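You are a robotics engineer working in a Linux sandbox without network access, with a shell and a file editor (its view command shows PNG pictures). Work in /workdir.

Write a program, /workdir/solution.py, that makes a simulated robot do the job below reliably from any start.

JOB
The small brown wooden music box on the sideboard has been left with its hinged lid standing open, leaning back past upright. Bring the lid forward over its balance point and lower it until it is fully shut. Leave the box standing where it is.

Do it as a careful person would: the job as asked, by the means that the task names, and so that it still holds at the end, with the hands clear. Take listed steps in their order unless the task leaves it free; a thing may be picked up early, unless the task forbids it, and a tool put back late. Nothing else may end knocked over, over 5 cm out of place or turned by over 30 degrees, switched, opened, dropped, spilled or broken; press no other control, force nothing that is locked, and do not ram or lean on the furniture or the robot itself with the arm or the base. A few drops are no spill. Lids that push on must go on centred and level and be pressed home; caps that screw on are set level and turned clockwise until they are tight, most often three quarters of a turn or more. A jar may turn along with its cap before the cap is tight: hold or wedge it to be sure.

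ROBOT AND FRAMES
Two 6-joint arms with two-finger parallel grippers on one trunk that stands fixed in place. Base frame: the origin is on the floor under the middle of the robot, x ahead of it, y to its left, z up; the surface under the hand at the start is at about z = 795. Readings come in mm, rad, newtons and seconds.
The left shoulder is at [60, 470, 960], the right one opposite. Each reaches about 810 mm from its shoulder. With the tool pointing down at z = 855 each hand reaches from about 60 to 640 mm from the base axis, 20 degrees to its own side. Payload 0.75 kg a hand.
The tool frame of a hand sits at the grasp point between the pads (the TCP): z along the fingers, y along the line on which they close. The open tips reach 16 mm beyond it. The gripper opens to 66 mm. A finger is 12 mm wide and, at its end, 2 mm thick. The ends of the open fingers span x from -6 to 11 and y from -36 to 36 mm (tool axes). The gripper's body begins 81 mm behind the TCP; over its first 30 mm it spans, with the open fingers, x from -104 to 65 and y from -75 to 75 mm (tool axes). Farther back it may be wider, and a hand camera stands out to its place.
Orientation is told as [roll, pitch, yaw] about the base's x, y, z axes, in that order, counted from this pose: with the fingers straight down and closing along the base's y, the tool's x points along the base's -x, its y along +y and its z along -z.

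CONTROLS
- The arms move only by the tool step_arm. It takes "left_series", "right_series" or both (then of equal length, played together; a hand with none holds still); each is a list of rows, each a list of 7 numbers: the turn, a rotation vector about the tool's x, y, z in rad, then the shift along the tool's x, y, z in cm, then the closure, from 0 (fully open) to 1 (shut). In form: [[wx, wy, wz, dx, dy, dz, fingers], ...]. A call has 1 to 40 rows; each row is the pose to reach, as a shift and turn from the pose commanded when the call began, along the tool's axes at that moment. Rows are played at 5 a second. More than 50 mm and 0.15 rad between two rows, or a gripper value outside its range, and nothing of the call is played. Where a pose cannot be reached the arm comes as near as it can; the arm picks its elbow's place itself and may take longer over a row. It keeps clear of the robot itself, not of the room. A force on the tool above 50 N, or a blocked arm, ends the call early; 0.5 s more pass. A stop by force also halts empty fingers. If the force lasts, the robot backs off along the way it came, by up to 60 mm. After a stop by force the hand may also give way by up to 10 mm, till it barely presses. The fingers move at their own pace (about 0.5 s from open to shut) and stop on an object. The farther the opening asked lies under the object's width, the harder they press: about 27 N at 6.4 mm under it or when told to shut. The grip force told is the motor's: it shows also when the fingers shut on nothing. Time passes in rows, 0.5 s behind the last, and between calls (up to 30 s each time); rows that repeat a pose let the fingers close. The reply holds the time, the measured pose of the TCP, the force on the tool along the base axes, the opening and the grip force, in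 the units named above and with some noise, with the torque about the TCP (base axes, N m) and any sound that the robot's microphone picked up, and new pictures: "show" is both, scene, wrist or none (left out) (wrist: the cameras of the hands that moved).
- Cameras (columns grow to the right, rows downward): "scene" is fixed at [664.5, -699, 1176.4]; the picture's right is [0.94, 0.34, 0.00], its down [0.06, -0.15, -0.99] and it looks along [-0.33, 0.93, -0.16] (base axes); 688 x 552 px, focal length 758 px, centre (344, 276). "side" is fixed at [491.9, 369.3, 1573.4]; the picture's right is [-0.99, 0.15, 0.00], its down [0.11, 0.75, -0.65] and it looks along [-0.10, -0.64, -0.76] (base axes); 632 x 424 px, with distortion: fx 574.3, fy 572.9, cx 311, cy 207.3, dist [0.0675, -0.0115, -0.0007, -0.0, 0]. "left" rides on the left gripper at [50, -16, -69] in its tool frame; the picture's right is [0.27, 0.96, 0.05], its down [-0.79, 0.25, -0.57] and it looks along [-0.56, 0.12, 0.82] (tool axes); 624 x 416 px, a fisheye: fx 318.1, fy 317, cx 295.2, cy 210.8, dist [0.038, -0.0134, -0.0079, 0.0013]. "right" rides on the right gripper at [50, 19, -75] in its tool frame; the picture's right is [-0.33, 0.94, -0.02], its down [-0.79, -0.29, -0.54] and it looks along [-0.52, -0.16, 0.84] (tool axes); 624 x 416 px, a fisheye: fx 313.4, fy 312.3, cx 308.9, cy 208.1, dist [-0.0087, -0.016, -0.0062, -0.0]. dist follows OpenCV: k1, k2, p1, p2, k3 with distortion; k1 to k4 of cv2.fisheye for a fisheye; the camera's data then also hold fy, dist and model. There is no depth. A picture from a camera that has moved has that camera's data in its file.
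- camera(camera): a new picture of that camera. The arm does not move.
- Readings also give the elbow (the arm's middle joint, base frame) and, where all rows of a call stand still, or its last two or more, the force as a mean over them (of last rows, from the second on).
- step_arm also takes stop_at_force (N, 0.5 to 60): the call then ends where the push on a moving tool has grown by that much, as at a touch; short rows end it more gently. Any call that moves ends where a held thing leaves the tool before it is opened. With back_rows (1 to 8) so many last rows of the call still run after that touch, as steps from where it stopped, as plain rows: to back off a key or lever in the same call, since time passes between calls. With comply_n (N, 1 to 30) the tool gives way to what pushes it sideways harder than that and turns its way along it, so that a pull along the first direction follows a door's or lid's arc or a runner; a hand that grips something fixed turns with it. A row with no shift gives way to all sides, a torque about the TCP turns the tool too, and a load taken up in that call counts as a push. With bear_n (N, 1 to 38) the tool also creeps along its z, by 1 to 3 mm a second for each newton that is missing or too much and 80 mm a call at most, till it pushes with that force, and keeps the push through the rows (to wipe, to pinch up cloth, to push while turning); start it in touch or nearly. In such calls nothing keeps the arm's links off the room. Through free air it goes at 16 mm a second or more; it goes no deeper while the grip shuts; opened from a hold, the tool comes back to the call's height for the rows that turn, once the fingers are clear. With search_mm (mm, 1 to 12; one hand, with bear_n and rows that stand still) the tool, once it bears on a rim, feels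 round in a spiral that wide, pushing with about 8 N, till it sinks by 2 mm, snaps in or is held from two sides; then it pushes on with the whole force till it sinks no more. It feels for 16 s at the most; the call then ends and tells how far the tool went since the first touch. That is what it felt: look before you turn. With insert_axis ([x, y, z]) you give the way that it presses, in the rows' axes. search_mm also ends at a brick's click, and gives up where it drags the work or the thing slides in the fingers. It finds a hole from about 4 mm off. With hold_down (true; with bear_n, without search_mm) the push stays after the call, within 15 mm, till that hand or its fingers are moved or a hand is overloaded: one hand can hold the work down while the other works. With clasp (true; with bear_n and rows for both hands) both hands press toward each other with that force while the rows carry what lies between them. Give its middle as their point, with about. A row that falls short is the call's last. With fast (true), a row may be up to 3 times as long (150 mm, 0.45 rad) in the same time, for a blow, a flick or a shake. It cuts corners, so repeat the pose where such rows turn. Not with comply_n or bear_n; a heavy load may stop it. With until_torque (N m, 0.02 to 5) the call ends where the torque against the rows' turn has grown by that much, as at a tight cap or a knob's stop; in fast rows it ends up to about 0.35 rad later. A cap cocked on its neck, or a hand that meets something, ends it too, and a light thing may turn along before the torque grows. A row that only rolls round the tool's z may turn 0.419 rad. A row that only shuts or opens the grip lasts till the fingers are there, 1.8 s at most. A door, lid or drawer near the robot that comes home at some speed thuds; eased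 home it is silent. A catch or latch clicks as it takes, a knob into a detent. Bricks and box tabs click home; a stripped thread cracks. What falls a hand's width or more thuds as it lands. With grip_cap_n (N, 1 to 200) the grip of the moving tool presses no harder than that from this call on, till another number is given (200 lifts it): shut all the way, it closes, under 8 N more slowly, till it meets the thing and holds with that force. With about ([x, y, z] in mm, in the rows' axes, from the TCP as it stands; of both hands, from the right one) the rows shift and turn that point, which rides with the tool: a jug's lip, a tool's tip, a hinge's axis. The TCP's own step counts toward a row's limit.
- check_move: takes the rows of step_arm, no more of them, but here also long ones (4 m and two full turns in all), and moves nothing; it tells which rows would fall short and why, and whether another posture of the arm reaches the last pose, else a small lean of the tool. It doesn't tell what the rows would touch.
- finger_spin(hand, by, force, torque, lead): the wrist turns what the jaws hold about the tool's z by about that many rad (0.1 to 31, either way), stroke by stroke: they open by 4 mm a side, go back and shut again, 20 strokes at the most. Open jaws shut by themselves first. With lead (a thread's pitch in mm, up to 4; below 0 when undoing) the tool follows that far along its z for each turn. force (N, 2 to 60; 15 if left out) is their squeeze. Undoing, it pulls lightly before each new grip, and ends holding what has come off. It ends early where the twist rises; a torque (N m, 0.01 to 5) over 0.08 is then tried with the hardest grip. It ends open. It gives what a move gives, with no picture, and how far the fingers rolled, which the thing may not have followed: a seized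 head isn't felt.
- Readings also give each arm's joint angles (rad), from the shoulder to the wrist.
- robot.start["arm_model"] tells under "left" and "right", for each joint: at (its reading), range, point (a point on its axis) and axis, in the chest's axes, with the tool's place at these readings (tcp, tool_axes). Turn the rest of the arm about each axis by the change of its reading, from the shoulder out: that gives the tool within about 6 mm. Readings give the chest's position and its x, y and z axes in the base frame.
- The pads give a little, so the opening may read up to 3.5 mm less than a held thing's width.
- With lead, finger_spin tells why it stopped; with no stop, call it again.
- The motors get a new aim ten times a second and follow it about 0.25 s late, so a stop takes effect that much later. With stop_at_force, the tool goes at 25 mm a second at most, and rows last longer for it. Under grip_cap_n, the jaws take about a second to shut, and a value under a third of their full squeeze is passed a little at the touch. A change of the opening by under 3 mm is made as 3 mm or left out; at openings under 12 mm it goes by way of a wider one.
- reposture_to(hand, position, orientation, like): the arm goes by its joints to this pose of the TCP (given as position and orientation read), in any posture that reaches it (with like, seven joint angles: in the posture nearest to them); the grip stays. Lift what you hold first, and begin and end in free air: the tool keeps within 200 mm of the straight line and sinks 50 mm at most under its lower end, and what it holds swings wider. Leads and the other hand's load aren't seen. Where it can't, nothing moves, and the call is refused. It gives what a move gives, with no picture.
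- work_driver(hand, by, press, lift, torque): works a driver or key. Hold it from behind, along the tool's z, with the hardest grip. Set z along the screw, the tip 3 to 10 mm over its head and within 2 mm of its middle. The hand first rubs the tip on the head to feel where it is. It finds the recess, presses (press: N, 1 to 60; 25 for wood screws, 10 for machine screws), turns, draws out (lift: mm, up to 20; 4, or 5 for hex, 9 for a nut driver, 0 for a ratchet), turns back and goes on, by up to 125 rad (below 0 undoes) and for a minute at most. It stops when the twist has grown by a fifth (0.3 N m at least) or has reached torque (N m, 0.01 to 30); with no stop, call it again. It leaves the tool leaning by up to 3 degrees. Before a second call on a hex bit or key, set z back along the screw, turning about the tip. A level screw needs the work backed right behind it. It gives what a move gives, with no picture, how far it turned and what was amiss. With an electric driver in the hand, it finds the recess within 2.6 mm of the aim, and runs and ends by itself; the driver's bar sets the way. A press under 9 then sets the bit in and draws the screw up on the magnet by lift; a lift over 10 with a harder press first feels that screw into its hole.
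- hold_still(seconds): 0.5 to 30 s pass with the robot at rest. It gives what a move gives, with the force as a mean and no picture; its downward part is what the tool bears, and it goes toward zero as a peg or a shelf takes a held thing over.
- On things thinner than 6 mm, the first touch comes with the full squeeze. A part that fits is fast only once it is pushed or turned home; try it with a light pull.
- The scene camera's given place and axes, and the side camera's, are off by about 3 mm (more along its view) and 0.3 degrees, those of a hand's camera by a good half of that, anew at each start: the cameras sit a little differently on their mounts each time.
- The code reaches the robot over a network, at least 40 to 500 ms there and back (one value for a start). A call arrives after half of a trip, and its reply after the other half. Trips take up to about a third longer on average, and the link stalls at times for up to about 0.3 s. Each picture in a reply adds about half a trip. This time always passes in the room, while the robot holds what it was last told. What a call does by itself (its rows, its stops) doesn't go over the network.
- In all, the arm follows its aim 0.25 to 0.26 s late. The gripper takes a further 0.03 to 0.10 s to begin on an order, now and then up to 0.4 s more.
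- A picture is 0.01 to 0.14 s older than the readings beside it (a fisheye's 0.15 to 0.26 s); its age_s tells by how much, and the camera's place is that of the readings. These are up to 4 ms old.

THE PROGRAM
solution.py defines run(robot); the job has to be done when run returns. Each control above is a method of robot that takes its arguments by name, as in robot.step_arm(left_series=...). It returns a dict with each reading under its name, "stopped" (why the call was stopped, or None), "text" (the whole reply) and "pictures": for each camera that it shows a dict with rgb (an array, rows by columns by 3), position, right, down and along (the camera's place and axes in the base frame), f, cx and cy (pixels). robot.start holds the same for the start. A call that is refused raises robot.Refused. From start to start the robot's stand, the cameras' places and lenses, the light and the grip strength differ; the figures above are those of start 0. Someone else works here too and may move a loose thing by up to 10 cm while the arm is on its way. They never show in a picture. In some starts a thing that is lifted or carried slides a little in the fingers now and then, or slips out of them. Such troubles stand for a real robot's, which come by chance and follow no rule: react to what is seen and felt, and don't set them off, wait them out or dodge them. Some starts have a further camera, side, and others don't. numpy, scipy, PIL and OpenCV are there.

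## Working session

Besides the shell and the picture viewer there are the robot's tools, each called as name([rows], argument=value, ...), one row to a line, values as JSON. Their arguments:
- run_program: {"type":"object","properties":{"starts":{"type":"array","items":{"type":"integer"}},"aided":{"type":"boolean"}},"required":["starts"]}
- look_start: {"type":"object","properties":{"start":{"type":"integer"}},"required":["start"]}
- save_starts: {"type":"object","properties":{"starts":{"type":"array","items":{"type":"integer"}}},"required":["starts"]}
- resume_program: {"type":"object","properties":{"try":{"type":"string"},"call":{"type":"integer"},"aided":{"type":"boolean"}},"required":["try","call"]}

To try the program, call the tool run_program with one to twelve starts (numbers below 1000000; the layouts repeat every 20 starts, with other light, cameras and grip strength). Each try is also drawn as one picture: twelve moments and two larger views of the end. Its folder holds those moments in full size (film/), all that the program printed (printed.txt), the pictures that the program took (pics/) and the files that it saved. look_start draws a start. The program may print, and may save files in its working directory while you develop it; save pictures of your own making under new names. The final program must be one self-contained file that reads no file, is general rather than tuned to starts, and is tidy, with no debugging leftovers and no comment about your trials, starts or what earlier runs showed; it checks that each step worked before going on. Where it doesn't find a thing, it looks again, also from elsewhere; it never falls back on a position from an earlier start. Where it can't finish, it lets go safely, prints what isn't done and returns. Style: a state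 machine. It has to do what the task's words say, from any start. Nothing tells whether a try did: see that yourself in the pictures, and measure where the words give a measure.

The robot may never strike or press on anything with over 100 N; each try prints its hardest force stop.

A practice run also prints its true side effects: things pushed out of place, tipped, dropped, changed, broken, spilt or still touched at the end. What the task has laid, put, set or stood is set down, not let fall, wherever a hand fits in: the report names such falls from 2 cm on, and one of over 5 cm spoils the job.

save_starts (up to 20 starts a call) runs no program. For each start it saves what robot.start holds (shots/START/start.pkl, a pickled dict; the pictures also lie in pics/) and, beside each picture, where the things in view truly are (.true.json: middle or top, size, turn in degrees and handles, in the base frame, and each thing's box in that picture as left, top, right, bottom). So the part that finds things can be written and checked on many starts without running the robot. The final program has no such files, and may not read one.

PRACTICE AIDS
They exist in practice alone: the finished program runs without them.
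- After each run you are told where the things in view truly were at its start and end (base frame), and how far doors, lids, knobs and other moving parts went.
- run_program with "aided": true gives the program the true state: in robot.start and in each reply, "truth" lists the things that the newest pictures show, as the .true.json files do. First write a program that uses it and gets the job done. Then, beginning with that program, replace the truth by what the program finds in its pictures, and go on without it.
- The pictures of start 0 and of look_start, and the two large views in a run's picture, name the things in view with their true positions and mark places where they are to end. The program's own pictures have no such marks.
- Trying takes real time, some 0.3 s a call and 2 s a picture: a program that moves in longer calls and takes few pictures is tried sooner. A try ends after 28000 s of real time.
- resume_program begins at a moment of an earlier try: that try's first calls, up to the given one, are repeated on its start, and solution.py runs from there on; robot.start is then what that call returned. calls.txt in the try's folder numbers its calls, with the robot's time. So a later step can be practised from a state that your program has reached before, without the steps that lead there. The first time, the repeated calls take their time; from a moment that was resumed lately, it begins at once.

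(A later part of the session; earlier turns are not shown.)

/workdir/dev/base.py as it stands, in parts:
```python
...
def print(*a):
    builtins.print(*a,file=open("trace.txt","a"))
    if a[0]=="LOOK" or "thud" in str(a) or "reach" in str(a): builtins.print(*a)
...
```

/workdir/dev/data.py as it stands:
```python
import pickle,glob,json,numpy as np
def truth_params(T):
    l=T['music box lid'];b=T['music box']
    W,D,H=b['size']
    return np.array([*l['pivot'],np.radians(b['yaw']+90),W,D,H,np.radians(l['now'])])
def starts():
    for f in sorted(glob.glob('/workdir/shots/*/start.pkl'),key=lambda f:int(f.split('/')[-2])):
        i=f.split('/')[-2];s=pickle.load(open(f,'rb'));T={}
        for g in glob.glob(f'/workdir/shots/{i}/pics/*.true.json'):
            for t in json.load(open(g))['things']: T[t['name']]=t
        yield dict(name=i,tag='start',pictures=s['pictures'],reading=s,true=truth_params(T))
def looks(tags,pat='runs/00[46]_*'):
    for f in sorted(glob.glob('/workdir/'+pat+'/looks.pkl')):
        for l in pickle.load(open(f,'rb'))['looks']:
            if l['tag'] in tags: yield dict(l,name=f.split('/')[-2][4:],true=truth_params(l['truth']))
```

```bash
cd /workdir && python3 -c "
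import pickle
d=pickle.load(open('runs/006_start120/looks.pkl','rb'))
l=d['log'][-4]
print({k:v for k,v in l.items() if k not in('pictures','truth')})
print(d['start'].keys())
print({k:(v if k!='rgb' else v.shape) for k,v in d['start']['pictures']['left'].items()})
print(d['start']['arm_model'])
"; cut -c1-200 runs/006_start120/trace.txt; cat dev/tv.py
```

```text
{'stopped': None, 'text': "t: 73.5\nleft_position: [369.9, 124.9, 1151.8]\nleft_orientation: [-0.133, -0.311, -0.904]\nleft_ft_force: [-0.2, -0.8, -9.0]\nleft_mean force: [-0.59, -1.13, -8.55]\nleft_wrist_torque: [-0.17, -0.32, 0.12]\nleft_finger_gap: 66.1\nleft_finger_force: 0.0\nleft_joint angles: [0.764, 0.222, 0.0, 1.007, 0.175, 1.623, -0.127]\nleft_elbow: [148.9, 384.2, 1239.9]\nright_position: [445.4, -68.9, 903.6]\nright_orientation: [-0.119, -0.551, 1.278]\nright_ft_force: [4.0, 3.3, 13.2]\nright_mean force: [4.01, 3.23, 13.44]\nright_wrist_torque: [-0.41, -0.04, 0.01]\nright_finger_gap: 65.7\nright_finger_force: 0.1\nright_joint angles: [0.747, 0.45, 0.0, 1.574, 0.29, 0.595, -0.695]\nright_elbow: [195.0, -345.0, 1204.2]\nright joints allow a turn about the tool's z of: [3.665, -2.269]\nchest position: [-0.1, -0.1, 960.1]\nchest axes: [[1.0, 0.0, 0.0003], [0.0, 1.0, 0.0], [-0.0003, 0.0, 1.0]]", 't': 73.5, 'left_position': [369.9, 124.9, 1151.8], 'left_orientation': [-0.133, -0.311, -0.904], 'left_ft_force': [-0.2, -0.8, -9.0], 'left_mean force': [-0.59, -1.13, -8.55], 'left_wrist_torque': [-0.17, -0.32, 0.12], 'left_finger_gap': 66.1, 'left_finger_force': 0.0, 'left_joint angles': [0.764, 0.222, 0.0, 1.007, 0.175, 1.623, -0.127], 'left_elbow': [148.9, 384.2, 1239.9], 'right_position': [445.4, -68.9, 903.6], 'right_orientation': [-0.119, -0.551, 1.278], 'right_ft_force': [4.0, 3.3, 13.2], 'right_mean force':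 [4.01, 3.23, 13.44], 'right_wrist_torque': [-0.41, -0.04, 0.01], 'right_finger_gap': 65.7, 'right_finger_force': 0.1, 'right_joint angles': [0.747, 0.45, 0.0, 1.574, 0.29, 0.595, -0.695], 'right_elbow': [195.0, -345.0, 1204.2], "right joints allow a turn about the tool's z of": [3.665, -2.269], 'chest position': [-0.1, -0.1, 960.1], 'chest axes': [[1.0, 0.0, 0.0003], [0.0, 1.0, 0.0], [-0.0003, 0.0, 1.0]], 'cmd': (array([441.46819639, -72.18470987, 887.00896966]), array([[-0.26134979, -0.93357993,  0.24520361],
       [-0.82679823,  0.34760955,  0.44223555],
       [-0.49809735, -0.08715574, -0.86272992]])), 'side': 'right'}
dict_keys(['stopped', 'text', 't', 'left_position', 'left_orientation', 'left_ft_force', 'left_wrist_torque', 'left_finger_gap', 'left_finger_force', 'left_joint angles', 'left_elbow', 'right_position', 'right_orientation', 'right_ft_force', 'right_wrist_torque', 'right_finger_gap', 'right_finger_force', 'right_joint angles', 'right_elbow', 'chest position', 'chest axes', 'truth', 'pictures', 'arm_model'])
{'position': array([ 227.8,   60. , 1134.7]), 'right': array([-0.3095,  0.9501,  0.0388]), 'down': array([0.7529, 0.22  , 0.6202]), 'along': array([ 0.5808,  0.2212, -0.7835]), 'f': 315.5, 'cx': 304.8, 'cy': 215.6, 'fy': 314.4, 'dist': array([ 0.035 , -0.0186, -0.0085,  0.0007]), 'model': 'fisheye', 'age_s': 0.202, 'rgb': (416, 624, 3)}
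{'left': {'at': [1.06064, 0.33894, 0.0, 1.10549, 0.00035, 1.7106, 1.05994], 'range': [[-3.05433, 3.05433], [-1.81514, 1.22173], [0.0, 0.0], [0.03491, 3.10669], [-3.05433, 3.05433], [-1.8326, 2.19911], [-3.05433, 3.05433]], 'point': [[60.0, 470.0, -48.1], [60.0, 470.0, 0.0], [60.0, 470.0, 0.0], [136.1, 334.0, 263.1], [233.0, 160.8, 288.4], [281.4, 74.2, 301.0], [280.7, 75.4, 196.2]], 'axis': [[0.0, 0.0, -1.0], [0.8727, 0.4883, 0.0], [0.0, 0.0, 0.0], [0.8727, 0.4883, 0.0], [-0.4844, 0.8657, -0.1261], [0.8727, 0.4883, -0.0004], [0.0069, -0.0115, 0.9999]], 'slides': [False, False, False, False, False, False, False], 'tcp': [280.1, 76.5, 101.2], 'tool_axes': [[-1.0, -0.0001, 0.0061], [-0.0001, 0.9999, 0.0115], [-0.0061, 0.0115, -0.9999]]}, 'right': {'at': [0.89151, 0.22794, 0.0, 1.26624, 0.0014, 1.66016, 0.88977], 'range': [[-3.05433, 3.05433], [-1.81514, 1.22173], [0.0, 0.0], [0.03491, 3.10669], [-3.05433, 3.05433], [-1.8326, 2.19911], [-3.05433, 3.05433]], 'point': [[60.0, -470.0, -48.0], [60.0, -470.0, 0.0], [60.0, -470.0, 0.0], [139.0, -372.1, 278.8], [264.3, -217.0, 294.1], [326.9, -139.4, 301.8], [326.0, -140.3, 197.0]], 'axis': [[0.0, 0.0, 1.0], [-0.7781, 0.6282, 0.0], [0.0, 0.0, 0.0], [-0.7781, 0.6282, 0.0], [0.6263, 0.7758, 0.0766], [-0.7781, 0.6281, 0.0014], [-0.0091, -0.009, -0.9999]], 'slides': [False, False, False, False, False, False, False], 'tcp': [325.2, -141.2, 102.1], 'tool_axes': [[-1.0, -0.001, 0.0083], [-0.0011, 1.0, -0.009], [-0.0083, -0.009, -0.9999]]}}
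[(55, np.float64(683.0534440823122), 'left'), (30, np.float64(566.6107337903366), 'right')]
t 2.8 p [ 369.8  124.8 1151.4] err [  2.5  -2.2 -12.3] [0.9 1.3 0.1] F [-0.5, -0.2, -9.7] gap 66.1 0.0 lid 100.0 [509.0, -45.0, 835.0] []
t 5.3 p [ 348.9 -207.1 1155.8] err [-0.2  1.8 -8.1] [-0.9  1.3 -0.3] F [4.8, 4.4, -0.2] gap 66.1 0.0 lid 100.0 [509.0, -45.0, 835.0] []
LOOK survey 100.0 [509.0, -45.0, 835.0] -111.0
t 8.6 p [ 547.9 -111.6 1014.4] err [-4.1 -1.3  0.6] [-0.3  0.2  0.1] F [-21.2, -12.2, -5.6] gap 66.1 0.0 lid 100.0 [509.0, -45.0, 835.0] []
   miss [-4.1 -1.3  0.6]
LOOK hover 100.0 [509.0, -45.0, 835.0] -111.0
t 11.4 p [ 552.5 -109.8  956.2] err [0.5 0.5 7.4] [ 0.2 -0.7  0. ] F [3.6, 2.6, 6.3] gap 66.1 0.0 lid 100.0 [509.0, -45.0, 835.0] []
   miss [0.5 0.5 7.4]
t 12.4 p [ 551.5 -110.3  950.2] err [-0.1  0.5  7.2] [ 0.3 -0.6  0.1] F [3.8, 2.6, 5.9] gap 66.1 0.1 lid 100.0 [509.0, -45.0, 835.0] []
   miss [-0.5  0.   1.4]
LOOK hook 100.0 [509.0, -45.0, 835.0] -111.0
t 13.9 p [ 548.2 -110.1  943.2] err [ 1.7 -1.4  0.3] [-0.1  0.   0.1] F [9.1, 4.5, 4.1] gap 66.1 0.2 lid 100.0 [509.0, -45.0, 835.0] []
   miss [ 1.7 -1.8 -6.7]
t 15.4 p [ 542.2 -105.9  938.6] err [  2.6  -0.7 -10.7] [-0.1  0.8  0.1] F [16.8, 8.9, 0.8] gap 66.1 0.1 lid 100.0 [509.0, -45.0, 835.0] []
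   miss [  1.3   0.3 -12.3]
t 17.1 p [ 535.1 -104.5  941.9] err [  2.   -1.1 -18.3] [-0.7  1.6 -0. ] F [16.7, 9.4, -2.6] gap 66.1 0.2 lid 100.0 [509.0, -45.0, 835.0] []
   miss [ -0.3  -0.4 -10.1]
t 18.7 p [ 529.2 -101.2  950.1] err [  1.4  -0.2 -19.2] [-0.6  1.7  0.1] F [16.6, 10.3, -2.3] gap 66.1 0.0 lid 100.0 [509.0, -45.0, 835.0] []
   miss [-0.7  0.9 -2.9]
t 19.9 p [526.2 -99.9 954.3] err [  2.5   0.1 -18.2] [-0.6  1.5 -0. ] F [21.5, 13.8, -0.5] gap 66.1 0.2 lid 99.4 [509.0, -45.0, 835.0] []
   miss [0.9 0.5 0.4]
t 21.2 p [517.7 -98.7 956. ] err [  1.9  -1.  -17.9] [-0.8  1.7 -0. ] F [22.5, 14.5, 1.7] gap 66.1 0.1 lid 94.5 [509.0, -45.0, 835.0] []
   miss [-0.4 -1.   0.4]
t 22.3 p [512.4 -96.4 957.2] err [  2.5  -1.8 -17.6] [-0.8  1.6 -0.1] F [22.8, 12.1, 0.8] gap 66.1 0.0 lid 90.2 [509.0, -45.0, 835.0] []
   miss [ 0.5 -1.   0.4]
t 23.7 p [505.9 -93.7 958. ] err [  2.6  -2.2 -16.9] [-0.9  1.5 -0.1] F [22.4, 14.1, 0.2] gap 66.1 0.0 lid 84.1 [509.0, -45.0, 835.0] []
   miss [ 0.2 -0.6  0.7]
t 25.0 p [499.5 -91.2 958. ] err [  2.6  -2.5 -16.2] [-0.9  1.5 -0. ] F [21.4, 13.5, 0.9] gap 66.1 0.1 lid 78.3 [509.0, -45.0, 835.0] []
   miss [ 0.  -0.4  0.9]
t 26.2 p [493.5 -88.  956.6] err [  2.8  -2.  -16.2] [-0.9  1.4 -0.1] F [20.8, 12.9, 1.8] gap 66.1 0.0 lid 72.1 [509.0, -45.0, 835.0] []
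   miss [0.2 0.4 0.2]
t 27.3 p [487.1 -85.7 955.3] err [  2.7  -1.6 -15.9] [-0.9  1.5 -0. ] F [20.0, 12.4, 0.8] gap 66.1 0.1 lid 65.7 [509.0, -45.0, 835.0] []
   miss [-0.1  0.5  0.3]
t 28.5 p [480.4 -83.4 952.9] err [  1.9  -1.1 -16. ] [-0.8  1.4  0.1] F [17.8, 13.5, 1.0] gap 66.1 0.0 lid 58.9 [509.0, -45.0, 835.0] []
   miss [-0.8  0.6 -0.1]
t 29.6 p [475.3 -82.3 950.9] err [  1.9  -1.7 -15.4] [-0.8  1.4  0.1] F [18.9, 14.4, 0.4] gap 66.1 0.0 lid 53.9 [509.0, -45.0, 835.0] []
   miss [-0.2 -0.5  0.6]
t 30.8 p [469.7 -79.2 947.1] err [  1.7  -1.  -15.6] [-0.9  1.5 -0. ] F [18.8, 13.9, 0.9] gap 66.1 0.0 lid 47.5 [509.0, -45.0, 835.0] []
   miss [-0.3  0.6 -0. ]
t 31.9 p [464.4 -77.7 944.5] err [  1.3  -1.  -14.5] [-0.8  1.3  0. ] F [18.6, 13.9, 0.4] gap 66.1 0.1 lid 42.0 [509.0, -45.0, 835.0] []
   miss [-0.4  0.2  1.1]
t 33.3 p [459.3 -74.7 938.8] err [  0.7   0.3 -15. ] [-0.9  1.4  0.1] F [18.2, 13.8, -1.5] gap 66.1 0.1 lid 35.0 [509.0, -45.0, 835.0] []
   miss [-0.7  1.4 -0.3]
t 34.4 p [455.7 -74.8 934.9] err [  0.9  -0.3 -14.5] [-0.9  1.3  0.1] F [17.8, 14.1, 0.2] gap 66.1 0.0 lid 30.2 [509.0, -45.0, 835.0] []
   miss [ 0.1 -0.4  0.5]
t 35.8 p [452.7 -73.1 930.6] err [  2.   -0.4 -13.2] [-0.8  1.1  0. ] F [16.2, 12.0, -0.1] gap 66.1 0.1 lid 25.3 [509.0, -45.0, 835.0] []
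   miss [ 1.1 -0.2  1.3]
t 37.1 p [447.7 -72.1 923.1] err [  1.3  -0.8 -14.1] [-1.   1.2  0.1] F [18.0, 14.3, -1.6] gap 66.1 0.0 lid 17.2 [509.0, -45.0, 835.0] []
   miss [-0.4 -0.4 -0.6]
t 38.3 p [444.7 -70.3 919.4] err [  1.   -0.5 -12.5] [-0.8  1.1  0.1] F [15.3, 12.0, -0.6] gap 66.1 0.1 lid 13.6 [509.0, -45.0, 835.0] []
   miss [-0.5  0.2  1.5]
t 40.6 p [443.9 -70.8 917.2] err [  0.3  -0.8 -11.7] [-0.8  1.  -0. ] F [14.9, 13.8, -0.9] gap 66.1 0.0 lid 11.4 [509.0, -45.0, 835.0] []
t 43.0 p [444.1 -70.8 915.8] err [  0.7  -0.7 -10.1] [-0.7  0.8  0.1] F [13.4, 12.3, -0.2] gap 66.1 0.2 lid 10.4 [509.0, -45.0, 835.0] []
t 45.3 p [444.3 -70.6 915. ] err [ 1.  -0.3 -7.9] [-0.6  0.7  0. ] F [12.3, 11.1, 0.5] gap 66.1 0.0 lid 9.6 [509.0, -45.0, 835.0] []
t 47.7 p [443.5 -71.1 913.4] err [ 0.4 -0.7 -6.5] [-0.5  0.7  0. ] F [11.7, 10.1, 0.6] gap 66.1 0.1 lid 8.0 [509.0, -45.0, 835.0] []
t 50.0 p [443.8 -71.2 912.4] err [ 0.8 -0.6 -4.5] [-0.3  0.6  0.1] F [10.3, 8.9, 1.5] gap 66.1 0.1 lid 7.1 [509.0, -45.0, 835.0] []
t 52.4 p [443.6 -71.  911.1] err [ 0.8 -0.2 -2.8] [-0.2  0.4  0. ] F [10.5, 9.1, 1.7] gap 66.1 0.0 lid 6.2 [509.0, -45.0, 835.0] []
t 54.7 p [443.5 -71.  909.6] err [ 0.8 -0.1 -1.3] [-0.   0.2  0.1] F [6.6, 6.9, 2.0] gap 66.1 0.0 lid 4.7 [509.0, -45.0, 835.0] []
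t 57.0 p [443.4 -71.  909.1] err [0.9 0.1 1.1] [0.1 0.1 0.1] F [7.7, 6.4, 2.7] gap 66.1 0.2 lid 4.2 [509.0, -45.0, 835.0] []
t 59.4 p [443.5 -70.9 907.8] err [1.1 0.3 2.8] [ 0.2 -0.1  0.1] F [6.5, 4.6, 4.2] gap 66.1 0.1 lid 3.1 [509.0, -45.0, 835.0] []
t 61.7 p [443.4 -71.3 906.4] err [1.2 0.1 4.4] [ 0.3 -0.2  0.1] F [2.0, 1.2, 5.8] gap 66.1 0.1 lid 1.8 [509.0, -45.0, 835.0] []
t 64.1 p [444.1 -70.6 906.6] err [2.  1.  7.6] [ 0.6 -0.4  0.2] F [2.6, 2.6, 6.8] gap 66.1 0.0 lid 1.8 [509.0, -45.0, 835.0] []
t 66.4 p [443.5 -70.8 904.3] err [1.6 0.9 8.3] [ 0.6 -0.4  0.2] F [2.7, 2.8, 6.6] gap 66.1 0.0 lid -0.0 [509.0, -45.0, 835.0] []
t 68.8 p [444.2 -70.1 904. ] err [ 2.4  1.8 11. ] [ 0.8 -0.8  0.1] F [2.6, 3.4, 9.5] gap 65.9 0.0 lid -0.0 [509.0, -45.0, 835.0] []
t 71.1 p [444.6 -69.5 903.8] err [ 3.   2.5 13.8] [ 1.1 -1.1  0.2] F [0.5, 0.8, 11.1] gap 65.9 0.0 lid -0.0 [509.0, -45.0, 835.0] []
t 73.5 p [445.4 -68.9 903.6] err [ 3.9  3.3 16.6] [ 1.4 -1.4  0.2] F [4.0, 3.3, 13.2] gap 65.7 0.1 lid -0.0 [509.0, -45.0, 835.0] []
LOOK press -0.0 [509.0, -45.0, 835.0] -111.0
t 75.7 p [442.7 -71.6 916. ] err [ -1.3  -2.  -20.9] [-1.3  1.7  0.1] F [-0.9, -0.6, -10.5] gap 66.1 0.1 lid -0.0 [509.0, -45.0, 835.0] []
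t 77.3 p [443.7 -70.7 985.8] err [ -0.3  -1.1 -21.1] [-1.3  1.7 -0. ] F [0.3, -0.2, -9.1] gap 66.1 0.1 lid -0.0 [509.0, -45.0, 835.0] []
LOOK lifted -0.0 [509.0, -45.0, 835.0] -111.0
t 80.1 p [ 351.8 -209.1 1151.8] err [  2.7  -0.2 -12.1] [-0.6  1.2  0.2] F [0.2, 0.8, -9.3] gap 66.1 0.1 lid -0.0 [509.0, -45.0, 835.0] []
LOOK end -0.0 [509.0, -45.0, 835.0] -111.0
import sys,time;sys.path.insert(0,'dev')
from data import *
from vision import *
np.set_printoptions(suppress=True,precision=1,linewidth=200)
def search(views,angles,size=None): return locate(views,guesses_anywhere(views,TYPICAL_SIZE if size is None else size,angles[0]),size)
def draw(views,s,S=330):
    out=[]
    for v in views:
        e=s.errors[v.name];pa,pl,_=s.box.outline(v.eye(e));px=v.project(s.box.points(pa,pl),e)
        c=(px.min(0)+px.max(0))/2;r=np.ptp(px,axis=0).max()/2+15;k=S/2/r
        im=cv2.warpAffine((v.rgb*(.6+.4*v.free[...,None])+(1-v.free[...,None])*[0,0,60]).clip(0,255).astype(np.uint8),np.array([[k,0,S/2-k*c[0]],[0,k,S/2-k*c[1]]]),(S,S))
        for p in (px-c)*k+S/2: cv2.circle(im,tuple(int(round(a)) for a in p),1,(0,255,0),-1)
        out.append(im)
    while len(out)<4: out.append(out[0]*0)
    return np.hstack(out)
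def report(l,s,dt=0,errs=False):
    d=np.array(s.box)-l['true'];d[[3,7]]=(np.degrees(d[[3,7]])+180)%360-180
    print(l['name'],l['tag'],d,'sure' if s.sure else 'UNSURE',' '.join('%s %.2f'%(k[:2],a) for k,a in s.agreement.items()),'%.2f %.1fs'%(s.score,dt),*([np.r_[np.degrees(s.errors[k][:3]),s.errors[k][3:]] for k in SIDES] if errs else []))
    return d
if __name__=='__main__':
    tag=sys.argv[1];drop=sys.argv[2:]
    ims=[];D=[]
    for l in (starts() if tag=='start' else looks([tag])):
        t=time.time();views=[View(c,p,l['reading']) for c,p in l['pictures'].items() if c not in drop]
        s=search(views,[np.radians(96)])
        D.append(report(l,s,time.time()-t,tag!='start'));ims.append(draw(views,s,245))
    print('rms',np.sqrt(np.mean(np.square(D),0)),'mean',np.mean(D,0))
    ims=ims[:16];cv2.imwrite('/tmp/m.png',np.hstack([np.vstack(ims[:8]),np.vstack(ims[8:])])[...,::-1])
```

```bash
cd /workdir && grep -h -i "reach" runs/*/trace.txt runs/*/printed.txt | cut -c1-500 | head; grep -h -i "STOPPED" runs/*/trace.txt runs/*/printed.txt | cut -c1-400 | head
```

```text
{'stopped': None, 'text': 'every row is in reach', 'every row is in reach': '', 'truth': [{'name': 'music box lid', 'centre': [550.0, -66.0, 947.0], 'handles': [[562.0, -82.0, 978.0], [561.0, -81.0, 978.0]], 'moves': 'turns', 'axis': [0.82, 0.57, 0.0], 'pivot': [546.0, -60.0, 894.0], 'now': 92.9, 'shut_open': [0.0, 100.0]}, {'name': 'music box crank', 'centre': [446.0, -92.0, 842.0], 'handles': [[443.0, -95.0, 839.0]], 'moves': 'turns', 'axis': [0.82, 0.57, 0.0], 'pivot': [472.0, -74.0, 869.0], 
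{'stopped': None, 'text': 'every row is in reach', 'every row is in reach': '', 'truth': [{'name': 'music box lid', 'centre': [550.0, -66.0, 947.0], 'handles': [[562.0, -82.0, 978.0], [561.0, -81.0, 978.0]], 'moves': 'turns', 'axis': [0.82, 0.57, 0.0], 'pivot': [546.0, -60.0, 894.0], 'now': 92.9, 'shut_open': [0.0, 100.0]}, {'name': 'music box crank', 'centre': [446.0, -92.0, 842.0], 'handles': [[
```

```bash
cd /workdir && grep -h -o -i ".\{0,200\}out of reach.\{0,250\}" runs/*/*.txt | cut -c1-500 | head -5; ls runs/003_start0 runs/004_start9; head -20 runs/006_start120/calls.txt | cut -c1-200; for d in runs/006_*; do echo $d; grep -B9 "LOOK press" $d/trace.txt | cut -c1-150; done
```

```text
runs/003_start0:
calls.txt
film
film.png
log.pkl
pics
printed.txt
solution.py

runs/004_start9:
calls.txt
film
film.png
looks.pkl
pics
printed.txt
solution.py
1 2.8 s step_arm
2 5.3 s step_arm
3 5.4 s camera
4 5.5 s camera
5 5.5 s camera
6 5.6 s camera
7 8.6 s step_arm
8 8.6 s camera
9 8.7 s camera
10 8.8 s camera
11 8.9 s camera
12 11.4 s step_arm
13 12.4 s step_arm
14 12.4 s camera
15 12.5 s camera
16 12.6 s camera
17 12.7 s camera
18 13.9 s step_arm
19 15.4 s step_arm
20 17.1 s step_arm
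runs/006_start120
t 54.7 p [443.5 -71.  909.6] err [ 0.8 -0.1 -1.3] [-0.   0.2  0.1] F [6.6, 6.9, 2.0] gap 66.1 0.0 lid 4.7 [509.0, -45.0, 835.0] []
t 57.0 p [443.4 -71.  909.1] err [0.9 0.1 1.1] [0.1 0.1 0.1] F [7.7, 6.4, 2.7] gap 66.1 0.2 lid 4.2 [509.0, -45.0, 835.0] []
t 59.4 p [443.5 -70.9 907.8] err [1.1 0.3 2.8] [ 0.2 -0.1  0.1] F [6.5, 4.6, 4.2] gap 66.1 0.1 lid 3.1 [509.0, -45.0, 835.0] []
t 61.7 p [443.4 -71.3 906.4] err [1.2 0.1 4.4] [ 0.3 -0.2  0.1] F [2.0, 1.2, 5.8] gap 66.1 0.1 lid 1.8 [509.0, -45.0, 835.0] []
t 64.1 p [444.1 -70.6 906.6] err [2.  1.  7.6] [ 0.6 -0.4  0.2] F [2.6, 2.6, 6.8] gap 66.1 0.0 lid 1.8 [509.0, -45.0, 835.0] []
t 66.4 p [443.5 -70.8 904.3] err [1.6 0.9 8.3] [ 0.6 -0.4  0.2] F [2.7, 2.8, 6.6] gap 66.1 0.0 lid -0.0 [509.0, -45.0, 835.0] []
t 68.8 p [444.2 -70.1 904. ] err [ 2.4  1.8 11. ] [ 0.8 -0.8  0.1] F [2.6, 3.4, 9.5] gap 65.9 0.0 lid -0.0 [509.0, -45.0, 835.0] []
t 71.1 p [444.6 -69.5 903.8] err [ 3.   2.5 13.8] [ 1.1 -1.1  0.2] F [0.5, 0.8, 11.1] gap 65.9 0.0 lid -0.0 [509.0, -45.0, 835.0] []
t 73.5 p [445.4 -68.9 903.6] err [ 3.9  3.3 16.6] [ 1.4 -1.4  0.2] F [4.0, 3.3, 13.2] gap 65.7 0.1 lid -0.0 [509.0, -45.0, 835.0] []
LOOK press -0.0 [509.0, -45.0, 835.0] -111.0
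runs/006_start121
t 58.2 p [424.1  34.4 841.3] err [0.6 1.6 5. ] [ 0.4 -0.2  0.1] F [4.9, 6.3, 4.4] gap 66.0 0.0 lid 15.8 [485.0, 60.0, 762.0] []
t 60.6 p [424.4  34.8 841.5] err [1.3 2.4 8.2] [ 0.6 -0.4  0.1] F [2.6, 4.6, 5.7] gap 66.0 0.2 lid 15.8 [485.0, 60.0, 762.0] []
t 63.0 p [424.3  34.5 838.9] err [1.5 2.5 8.5] [ 0.8 -0.4  0.1] F [3.9, 5.2, 5.5] gap 66.0 0.0 lid 13.2 [485.0, 60.0, 762.0] []
t 65.4 p [423.8  34.2 837.2] err [1.3 2.7 9.8] [ 0.8 -0.4  0.2] F [3.1, 4.3, 5.8] gap 66.0 0.0 lid 11.4 [485.0, 60.0, 762.0] []
t 67.8 p [423.6  34.3 834. ] err [1.4 3.2 9.5] [ 0.7 -0.5  0.1] F [3.6, 4.4, 6.7] gap 66.0 0.1 lid 7.9 [485.0, 60.0, 762.0] []
t 70.2 p [423.   33.2 830. ] err [1.1 2.6 8.5] [ 0.6 -0.5  0.1] F [0.8, 1.4, 4.2] gap 66.0 0.0 lid 3.1 [485.0, 60.0, 762.0] []
t 72.5 p [423.1  33.2 828.1] err [1.6 3.  9.5] [ 0.7 -0.5  0.1] F [1.1, 1.8, 5.8] gap 66.0 0.0 lid 0.7 [485.0, 60.0, 762.0] []
t 74.9 p [423.5  33.5 827.1] err [ 2.3  3.7 11.5] [ 0.9 -0.7  0.2] F [5.1, 6.2, 8.2] gap 65.7 0.1 lid -0.0 [485.0, 60.0, 762.0] []
t 77.3 p [423.7  33.7 827.2] err [ 2.8  4.4 14.5] [ 1.1 -0.7  0.2] F [0.6, 2.2, 10.5] gap 65.7 0.1 lid -0.0 [485.0, 60.0, 762.0] []
LOOK press -0.0 [485.0, 60.0, 762.0] -110.0
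runs/006_start122
t 57.1 p [384.2  26.7 932.5] err [0.8 0.9 5.3] [ 0.2 -0.1 -0.1] F [-3.1, -7.7, 2.7] gap 65.9 0.1 lid 10.7 [451.0, 3.0, 850.0] []
t 59.8 p [384.   26.8 929.6] err [0.7 1.  5.4] [ 0.3 -0.   0. ] F [2.3, 4.1, 5.4] gap 65.9 0.1 lid 8.3 [451.0, 3.0, 850.0] []
t 62.4 p [383.6  26.7 925.8] err [0.4 1.  4.6] [ 0.1 -0.   0.1] F [-6.5, -12.2, 0.3] gap 65.9 0.0 lid 5.2 [451.0, 3.0, 850.0] []
t 65.1 p [383.9  27.1 923.9] err [0.7 1.5 5.7] [ 0.3 -0.   0. ] F [2.2, 4.3, 5.2] gap 65.9 0.1 lid 3.5 [451.0, 3.0, 850.0] []
t 67.8 p [383.7  26.9 921.8] err [0.6 1.4 6.6] [ 0.4 -0.1  0.1] F [2.2, 2.6, 5.1] gap 65.9 0.1 lid 1.9 [451.0, 3.0, 850.0] []
t 70.4 p [383.9  27.2 919.9] err [0.9 1.8 7.7] [ 0.5 -0.1 -0. ] F [1.4, 4.8, 7.7] gap 65.9 0.1 lid -0.0 [451.0, 3.0, 850.0] []
t 73.1 p [383.9  27.2 919.5] err [ 0.9  1.9 10.3] [ 0.5 -0.5 -0.1] F [5.7, 13.5, 14.1] gap 65.9 0.0 lid -0.0 [451.0, 3.0, 850.0] []
t 75.8 p [383.9  27.2 919.5] err [ 1.   2.  13.3] [ 0.6 -0.7  0.1] F [4.5, 11.7, 16.0] gap 65.9 0.0 lid -0.0 [451.0, 3.0, 850.0] []
t 78.4 p [384.1  27.6 919.7] err [ 1.2  2.5 16.5] [ 0.7 -0.8 -0. ] F [0.2, 2.7, 14.1] gap 65.9 0.0 lid -0.0 [451.0, 4.0, 850.0] []
LOOK press -0.0 [451.0, 4.0, 850.0] -148.0
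runs/006_start124
t 52.8 p [385.9 -30.1 836.4] err [1.9 1.4 5.7] [ 0.3 -0.2  0.1] F [1.1, 0.0, 4.4] gap 65.9 0.1 lid 12.4 [447.0, -19.0, 763.0] []
t 55.3 p [386.3 -29.9 835.2] err [2.6 2.1 7.4] [ 0.5 -0.3  0.1] F [1.8, 2.2, 5.2] gap 65.9 0.0 lid 11.4 [447.0, -19.0, 763.0] []
t 57.7 p [385.7 -30.6 832.5] err [2.4 1.9 7.6] [ 0.5 -0.3  0.1] F [2.0, 2.8, 5.8] gap 65.9 0.0 lid 8.8 [447.0, -19.0, 763.0] []
t 60.2 p [385.3 -31.3 828.5] err [2.4 1.7 6.6] [ 0.5 -0.3  0.1] F [3.3, 3.8, 5.6] gap 65.9 0.1 lid 5.1 [447.0, -19.0, 763.0] []
t 62.6 p [385.2 -31.1 826.3] err [2.6 2.4 7.3] [ 0.5 -0.3  0.1] F [2.1, 1.6, 5.6] gap 65.9 0.0 lid 3.0 [447.0, -19.0, 763.0] []
t 65.1 p [384.6 -32.3 823.5] err [2.4 1.7 7.4] [ 0.5 -0.3  0.1] F [2.2, 2.3, 5.6] gap 65.9 0.1 lid -0.0 [447.0, -19.0, 763.0] []
t 67.5 p [385.1 -31.9 823.4] err [ 3.3  2.6 10.3] [ 0.6 -0.5 -0. ] F [-0.9, -2.7, 8.3] gap 65.9 0.1 lid -0.0 [447.0, -19.0, 763.0] []
t 70.0 p [385.7 -31.5 822.9] err [ 4.2  3.5 12.7] [ 0.8 -0.7 -0.1] F [4.5, 7.4, 15.1] gap 65.8 0.0 lid -0.0 [447.0, -19.0, 763.0] []
t 72.5 p [385.8 -31.4 822.9] err [ 4.7  4.1 15.7] [ 0.9 -0.8 -0.3] F [1.8, 5.1, 17.0] gap 65.8 0.1 lid -0.0 [447.0, -19.0, 763.0] []
LOOK press -0.0 [447.0, -19.0, 763.0] -118.0
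runs/006_start125
t 46.1 p [406.3  27.1 829.1] err [2.2 0.3 5.9] [-0.3 -0.5  0. ] F [-0.1, 0.5, 4.4] gap 66.1 0.1 lid 14.7 [467.0, 26.0, 755.0] []
t 48.3 p [406.2  27.1 825.9] err [ 2.5 -0.2  5.6] [-0.2 -0.4  0. ] F [-1.5, 2.7, 4.8] gap 66.1 0.0 lid 11.8 [467.0, 26.0, 755.0] []
t 50.6 p [406.2  26.5 824.3] err [ 2.9 -1.3  7. ] [-0.4 -0.7  0. ] F [1.1, -1.8, 7.3] gap 66.1 0.0 lid 10.1 [467.0, 26.0, 755.0] []
t 52.9 p [405.9  27.2 821.3] err [ 3.  -1.2  6.9] [-0.4 -0.7  0.1] F [2.1, -1.9, 6.6] gap 66.1 0.0 lid 7.0 [467.0, 26.0, 755.0] []
t 55.1 p [404.6  28.1 818.1] err [ 2.2 -0.8  6.6] [-0.4 -0.6  0.1] F [2.4, -2.4, 6.1] gap 66.1 0.0 lid 3.6 [467.0, 26.0, 755.0] []
t 57.4 p [404.1  28.8 815.2] err [ 2.1 -0.6  6.6] [-0.4 -0.5  0. ] F [3.1, -3.2, 5.8] gap 66.1 0.1 lid 0.6 [467.0, 26.0, 755.0] []
t 59.6 p [404.5  28.3 814.4] err [ 2.9 -1.6  8.8] [-0.4 -0.8 -0. ] F [4.0, -7.3, 10.2] gap 66.1 0.0 lid -0.0 [467.0, 26.0, 755.0] []
t 61.9 p [405.   27.6 814.2] err [ 3.8 -2.8 11.5] [-0.6 -1.1  0. ] F [2.6, -2.0, 10.0] gap 66.1 0.1 lid -0.0 [467.0, 26.0, 755.0] []
t 64.2 p [405.1  27.6 813.8] err [ 4.3 -3.3 14. ] [-0.7 -1.3 -0.1] F [6.3, -10.4, 14.7] gap 66.1 0.0 lid -0.0 [467.0, 26.0, 755.0] []
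LOOK press -0.0 [467.0, 26.0, 755.0] -52.0
runs/006_start126
t 59.2 p [427.3  -0.4 890.4] err [ 2.9 -2.  -4.3] [-1.  -0.1 -0.1] F [5.1, 5.9, 6.8] gap 66.0 0.2 lid 3.7 [497.0, 1.0, 819.0] []
t 61.6 p [426.9  -0.9 886.8] err [ 2.6 -2.2 -4.9] [-1.1 -0.2 -0.1] F [2.3, 3.5, 5.6] gap 66.0 0.1 lid 0.1 [497.0, 1.0, 819.0] ['heard: thud']
t 64.0 p [427.1  -0.6 886.3] err [ 3.  -1.7 -2.4] [-1.  -0.3 -0.2] F [6.8, 9.9, 11.3] gap 66.0 0.1 lid -0.0 [497.0, 1.0, 819.0] []
t 66.5 p [427.5  -0.2 886.6] err [ 3.6 -1.1  0.9] [-0.8 -0.6 -0. ] F [4.6, 7.9, 12.3] gap 66.0 0.0 lid -0.0 [497.0, 1.0, 819.0] []
t 68.9 p [428.    0.3 886.5] err [ 4.3 -0.3  3.8] [-0.5 -1.   0. ] F [5.2, 10.7, 14.8] gap 66.0 0.0 lid -0.0 [498.0, 2.0, 819.0] []
t 71.3 p [428.1   0.6 886.5] err [4.6 0.2 6.7] [-0.3 -1.1  0.1] F [5.9, 11.8, 17.6] gap 66.0 0.0 lid -0.0 [498.0, 2.0, 819.0] []
t 73.7 p [428.3   0.8 886.5] err [5.  0.7 9.7] [-0.1 -1.3  0.1] F [5.1, 8.8, 17.6] gap 66.0 0.0 lid -0.0 [498.0, 2.0, 819.0] []
t 76.2 p [428.8   1.7 886.3] err [ 5.7  1.8 12.5] [ 0.2 -1.5  0.3] F [4.9, 8.7, 18.9] gap 66.0 0.0 lid -0.0 [499.0, 2.0, 819.0] []
t 78.6 p [429.1   2.1 886.3] err [ 6.2  2.4 15.5] [ 0.4 -1.8  0.4] F [3.4, 8.7, 20.4] gap 66.0 0.1 lid -0.0 [499.0, 3.0, 819.0] []
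LOOK press -0.0 [499.0, 3.0, 819.0] -131.0
runs/006_start128
t 45.6 p [432.2  37.6 895.1] err [ 1.6 -0.6  8.3] [-0.6 -0.3  0.1] F [4.5, -5.0, 6.1] gap 66.0 0.1 lid 14.1 [499.0, 47.0, 814.0] []
t 48.1 p [431.7  37.5 892.3] err [ 1.3 -0.9  8.4] [-0.7 -0.3  0.1] F [1.4, -1.6, 6.0] gap 66.0 0.1 lid 11.4 [499.0, 47.0, 814.0] []
t 50.6 p [431.6  37.5 888.3] err [ 1.4 -1.2  7.4] [-0.6 -0.3  0.1] F [4.3, -5.0, 7.2] gap 66.0 0.0 lid 8.1 [499.0, 47.0, 814.0] []
t 53.1 p [430.6  38.6 884.4] err [ 0.6 -0.3  6.5] [-0.5 -0.2  0. ] F [2.1, -2.4, 5.4] gap 66.0 0.0 lid 4.7 [499.0, 47.0, 814.0] []
t 55.5 p [431.3  37.9 883.6] err [ 1.5 -1.3  8.7] [-0.7 -0.4  0.1] F [4.3, -4.8, 6.1] gap 66.0 0.1 lid 3.8 [499.0, 47.0, 814.0] []
t 58.0 p [430.5  38.3 879.7] err [ 1.  -1.1  7.8] [-0.6 -0.3  0.1] F [4.6, -5.7, 6.4] gap 66.0 0.0 lid 0.1 [499.0, 47.0, 814.0] ['heard: thud']
t 60.5 p [430.6  38.2 879.4] err [ 1.3 -1.4 10.4] [-0.7 -0.4  0.2] F [1.7, -2.5, 8.9] gap 66.0 0.0 lid -0.0 [499.0, 47.0, 814.0] []
t 62.9 p [431.   38.  878.6] err [ 1.9 -1.9 12.6] [-0.6 -0.7  0.2] F [6.8, -11.8, 16.0] gap 66.0 0.1 lid -0.0 [499.0, 47.0, 814.0] []
t 65.4 p [431.   38.  878.5] err [ 2.1 -2.1 15.5] [-0.8 -0.8  0.3] F [4.2, -9.0, 17.1] gap 66.0 0.0 lid -0.0 [499.0, 47.0, 814.0] []
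LOOK press -0.0 [499.0, 47.0, 814.0] -43.0
runs/006_start131
t 73.3 p [420.4  25.2 917. ] err [ 1.5  2.4 -5. ] [ 1.2 -0.3 -0.2] F [1.9, -2.8, 5.8] gap 65.9 0.1 lid 3.2 [490.0, 12.0, 849.0] []
t 75.8 p [420.   25.5 914.6] err [ 1.2  2.6 -4.4] [ 1.2 -0.3 -0.2] F [2.8, -2.6, 7.3] gap 65.9 0.0 lid 1.1 [490.0, 12.0, 849.0] []
t 78.3 p [420.1  25.4 913.2] err [ 1.4  2.4 -2.8] [ 1.1 -0.4 -0.2] F [2.2, -2.4, 8.9] gap 65.9 0.1 lid -0.0 [490.0, 12.0, 849.0] []
t 80.8 p [420.7  25.  912.9] err [ 2.1  1.9 -0.1] [ 0.9 -0.7 -0.3] F [3.3, -3.6, 11.8] gap 65.9 0.0 lid -0.0 [491.0, 12.0, 849.0] []
t 83.3 p [421.4  24.6 912.8] err [2.9 1.3 2.8] [ 0.7 -1.1 -0.2] F [3.5, -5.1, 13.4] gap 65.9 0.1 lid -0.0 [491.0, 11.0, 849.0] []
t 85.8 p [421.8  24.3 912.7] err [3.4 0.9 5.7] [ 0.5 -1.3 -0.3] F [3.4, -4.5, 16.3] gap 65.9 0.0 lid -0.0 [491.0, 11.0, 849.0] []
t 88.3 p [422.4  23.8 912.5] err [4.1 0.3 8.5] [ 0.3 -1.6 -0.4] F [4.6, -5.3, 17.1] gap 65.9 0.0 lid -0.0 [492.0, 10.0, 849.0] []
t 90.8 p [422.9  23.4 912.5] err [ 4.7 -0.2 11.5] [ 0.1 -1.9 -0.5] F [2.3, -3.9, 18.3] gap 65.9 0.1 lid -0.0 [492.0, 10.0, 849.0] []
t 93.2 p [423.1  23.2 912.2] err [ 5.  -0.5 14.2] [-0.2 -2.2 -0.5] F [3.6, -4.9, 20.4] gap 65.9 0.1 lid -0.0 [493.0, 9.0, 849.0] []
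LOOK press -0.0 [493.0, 9.0, 849.0] -58.0
runs/006_start132
t 57.4 p [401.6 -45.5 842.9] err [ 1.6 -0.4 -0.6] [-0.4 -0.1 -0.1] F [8.8, 8.8, -0.1] gap 65.9 0.1 lid 5.0 [455.0, -4.0, 774.0] []
t 59.9 p [401.4 -45.3 841.8] err [1.8 0.2 1.2] [-0.2 -0.2 -0.1] F [7.1, 7.2, 2.1] gap 65.9 0.0 lid 3.9 [455.0, -4.0, 774.0] []
t 62.4 p [401.3 -45.7 839.8] err [2.1 0.3 2.1] [-0.1 -0.2 -0.3] F [6.7, 6.2, 3.2] gap 65.9 0.1 lid 2.4 [455.0, -4.0, 774.0] []
t 64.8 p [401.7 -45.3 839.8] err [2.8 1.2 5.1] [ 0.1 -0.5 -0.2] F [5.0, 4.9, 3.5] gap 65.9 0.0 lid 2.3 [455.0, -4.0, 774.0] []
t 67.3 p [401.3 -45.4 838.9] err [2.8 1.5 7.1] [ 0.2 -0.6  0. ] F [2.5, 2.6, 5.6] gap 65.9 0.0 lid 1.3 [455.0, -4.0, 774.0] []
t 69.8 p [400.9 -46.1 837.2] err [2.8 1.3 8.4] [ 0.3 -0.7 -0. ] F [2.5, 3.4, 6.2] gap 65.9 0.0 lid 0.1 [455.0, -4.0, 774.0] ['heard: thud']
t 72.3 p [401.4 -45.4 836.8] err [ 3.7  2.4 10.9] [ 0.6 -1.  -0. ] F [4.3, 3.5, 10.2] gap 65.9 0.0 lid -0.0 [455.0, -4.0, 774.0] []
t 74.7 p [401.6 -45.4 836.5] err [ 4.2  2.9 13.5] [ 0.8 -1.1 -0.1] F [1.9, 1.8, 11.1] gap 65.5 0.0 lid -0.0 [455.0, -4.0, 774.0] []
t 77.2 p [402.2 -44.9 836.4] err [ 5.2  3.9 16.4] [ 1.1 -1.3 -0.1] F [3.3, 2.2, 13.6] gap 65.5 0.1 lid -0.0 [455.0, -4.0, 774.0] []
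LOOK press -0.0 [455.0, -4.0, 774.0] -94.0
runs/006_start134
t 64.3 p [429.9  46.2 906.8] err [1.2 1.6 7.6] [ 0.7 -0.1  0. ] F [2.9, 2.3, 5.4] gap 65.9 0.1 lid 13.5 [496.0, 77.0, 827.0] []
t 66.9 p [429.8  46.2 905.8] err [1.3 1.8 9.6] [ 0.7 -0.2  0.1] F [3.1, 1.3, 5.6] gap 65.9 0.0 lid 12.8 [496.0, 77.0, 827.0] []
t 69.5 p [430.1  46.1 901.8] err [1.7 1.8 8.6] [ 0.7 -0.1 -0.1] F [2.2, 2.0, 6.1] gap 65.9 0.1 lid 9.4 [496.0, 77.0, 827.0] []
t 72.0 p [428.2  46.1 898.4] err [-0.1  2.   8.1] [ 0.7 -0.   0.1] F [3.3, 2.3, 4.2] gap 65.9 0.1 lid 6.1 [496.0, 77.0, 827.0] []
t 74.6 p [428.1  46.7 896.2] err [-0.1  2.8  8.9] [ 0.8 -0.   0.2] F [2.7, 0.5, 4.0] gap 65.9 0.1 lid 4.3 [496.0, 77.0, 827.0] []
t 77.2 p [428.4  46.7 892.5] err [0.4 3.  8.2] [ 0.7 -0.1  0.2] F [1.3, 0.4, 4.9] gap 65.9 0.0 lid 1.0 [496.0, 77.0, 827.0] []
t 79.8 p [428.9  46.4 891.4] err [ 1.   2.8 10.1] [ 0.8 -0.3  0.2] F [-0.2, -0.3, 5.3] gap 65.9 0.0 lid -0.0 [496.0, 77.0, 827.0] ['heard: thud']
t 82.3 p [429.4  46.4 891.1] err [ 1.6  3.  12.8] [ 1.  -0.6  0.2] F [4.6, 3.6, 5.6] gap 65.9 0.0 lid -0.0 [496.0, 77.0, 827.0] []
t 84.9 p [429.7  46.7 890.5] err [ 2.1  3.5 15.2] [ 1.2 -0.8  0.2] F [-0.5, -2.4, 5.9] gap 65.9 0.0 lid -0.0 [496.0, 77.0, 827.0] []
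LOOK press -0.0 [496.0, 77.0, 827.0] -109.0
runs/006_start136
t 45.3 p [426.4 121.7 940.8] err [ 1.2 -0.6  7.3] [-0.6 -0.5 -0.1] F [0.4, -0.4, 5.6] gap 65.9 0.1 lid 12.2 [497.0, 134.0, 860.0] []
t 47.5 p [425.9 121.9 937.8] err [ 0.8 -0.5  7.3] [-0.6 -0.5 -0.1] F [0.8, -0.2, 5.9] gap 66.1 0.0 lid 9.9 [497.0, 134.0, 860.0] []
t 49.6 p [426.1 121.6 935.4] err [ 1.  -0.8  7.9] [-0.6 -0.5 -0. ] F [1.7, -2.0, 7.1] gap 66.1 0.0 lid 8.0 [497.0, 134.0, 860.0] []
t 51.8 p [425.9 121.4 932. ] err [ 0.9 -1.   7.5] [-0.7 -0.5 -0.1] F [2.2, -2.7, 6.9] gap 66.1 0.1 lid 5.5 [497.0, 134.0, 860.0] []
t 53.9 p [425.6 121.3 928.7] err [ 0.6 -1.2  7.2] [-0.5 -0.4 -0.1] F [-0.5, 0.7, 5.1] gap 65.9 0.2 lid 3.1 [497.0, 134.0, 860.0] []
t 56.1 p [425.1 121.9 925.3] err [ 0.2 -0.6  6.8] [-0.5 -0.5 -0.1] F [2.8, -3.4, 6.5] gap 66.1 0.1 lid 0.5 [497.0, 134.0, 860.0] []
t 58.2 p [425.6 121.4 924.5] err [ 0.7 -1.2  9. ] [-0.5 -0.5  0. ] F [0.4, -1.4, 8.2] gap 66.1 0.1 lid -0.0 [497.0, 134.0, 860.0] []
t 60.4 p [426.1 121.3 924.1] err [ 1.2 -1.3 11.6] [-0.7 -0.8  0.1] F [5.3, -6.7, 16.3] gap 66.1 0.0 lid -0.0 [497.0, 134.0, 860.0] []
t 62.5 p [426.9 121.1 923.9] err [ 2.1 -1.6 14.4] [-0.7 -1.1  0.2] F [4.3, -4.5, 17.7] gap 66.1 0.1 lid -0.0 [498.0, 133.0, 860.0] []
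LOOK press -0.0 [498.0, 133.0, 860.0] -42.0
runs/006_start139
t 51.7 p [391.7 -34.6 819.2] err [2.5 2.  8. ] [ 0.6 -0.3 -0.2] F [0.9, 1.5, 6.2] gap 66.1 0.0 lid 14.7 [452.0, -29.0, 745.0] []
t 54.3 p [391.6 -34.9 816.2] err [2.9 2.3 7.9] [ 0.6 -0.3 -0.2] F [3.1, 3.0, 5.8] gap 66.1 0.0 lid 11.7 [452.0, -29.0, 745.0] []
t 56.9 p [389.7 -36.1 812.8] err [1.4 1.7 7.4] [ 0.5 -0.2 -0.2] F [3.5, 3.7, 4.7] gap 66.1 0.0 lid 8.3 [452.0, -29.0, 745.0] []
t 59.5 p [389.9 -35.9 810.2] err [2.1 2.5 7.7] [ 0.6 -0.3 -0.2] F [2.7, 3.2, 4.9] gap 66.1 0.1 lid 5.9 [452.0, -29.0, 745.0] []
t 62.2 p [389.  -36.9 807.3] err [1.6 2.1 7.7] [ 0.6 -0.3 -0.2] F [2.5, 3.5, 4.4] gap 66.1 0.1 lid 2.9 [452.0, -29.0, 745.0] []
t 64.8 p [389.  -37.7 804.1] err [2.1 1.9 7.4] [ 0.5 -0.4 -0.1] F [5.0, 7.2, 8.2] gap 66.1 0.0 lid -0.0 [452.0, -29.0, 745.0] ['heard: thud']
t 67.4 p [389.1 -37.6 804. ] err [ 2.6  2.5 10.2] [ 0.6 -0.5 -0.2] F [3.3, 5.6, 11.1] gap 66.1 0.0 lid -0.0 [452.0, -29.0, 745.0] []
t 70.0 p [389.2 -37.5 803.8] err [ 3.2  3.2 12.9] [ 0.7 -0.6 -0.4] F [3.9, 5.8, 15.3] gap 66.1 0.1 lid -0.0 [452.0, -29.0, 745.0] []
t 72.6 p [389.2 -37.5 803.8] err [ 3.6  3.8 15.8] [ 0.8 -0.8 -0.4] F [2.4, 3.8, 17.2] gap 66.1 0.1 lid -0.0 [452.0, -29.0, 745.0] []
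LOOK press -0.0 [452.0, -29.0, 745.0] -124.0
```

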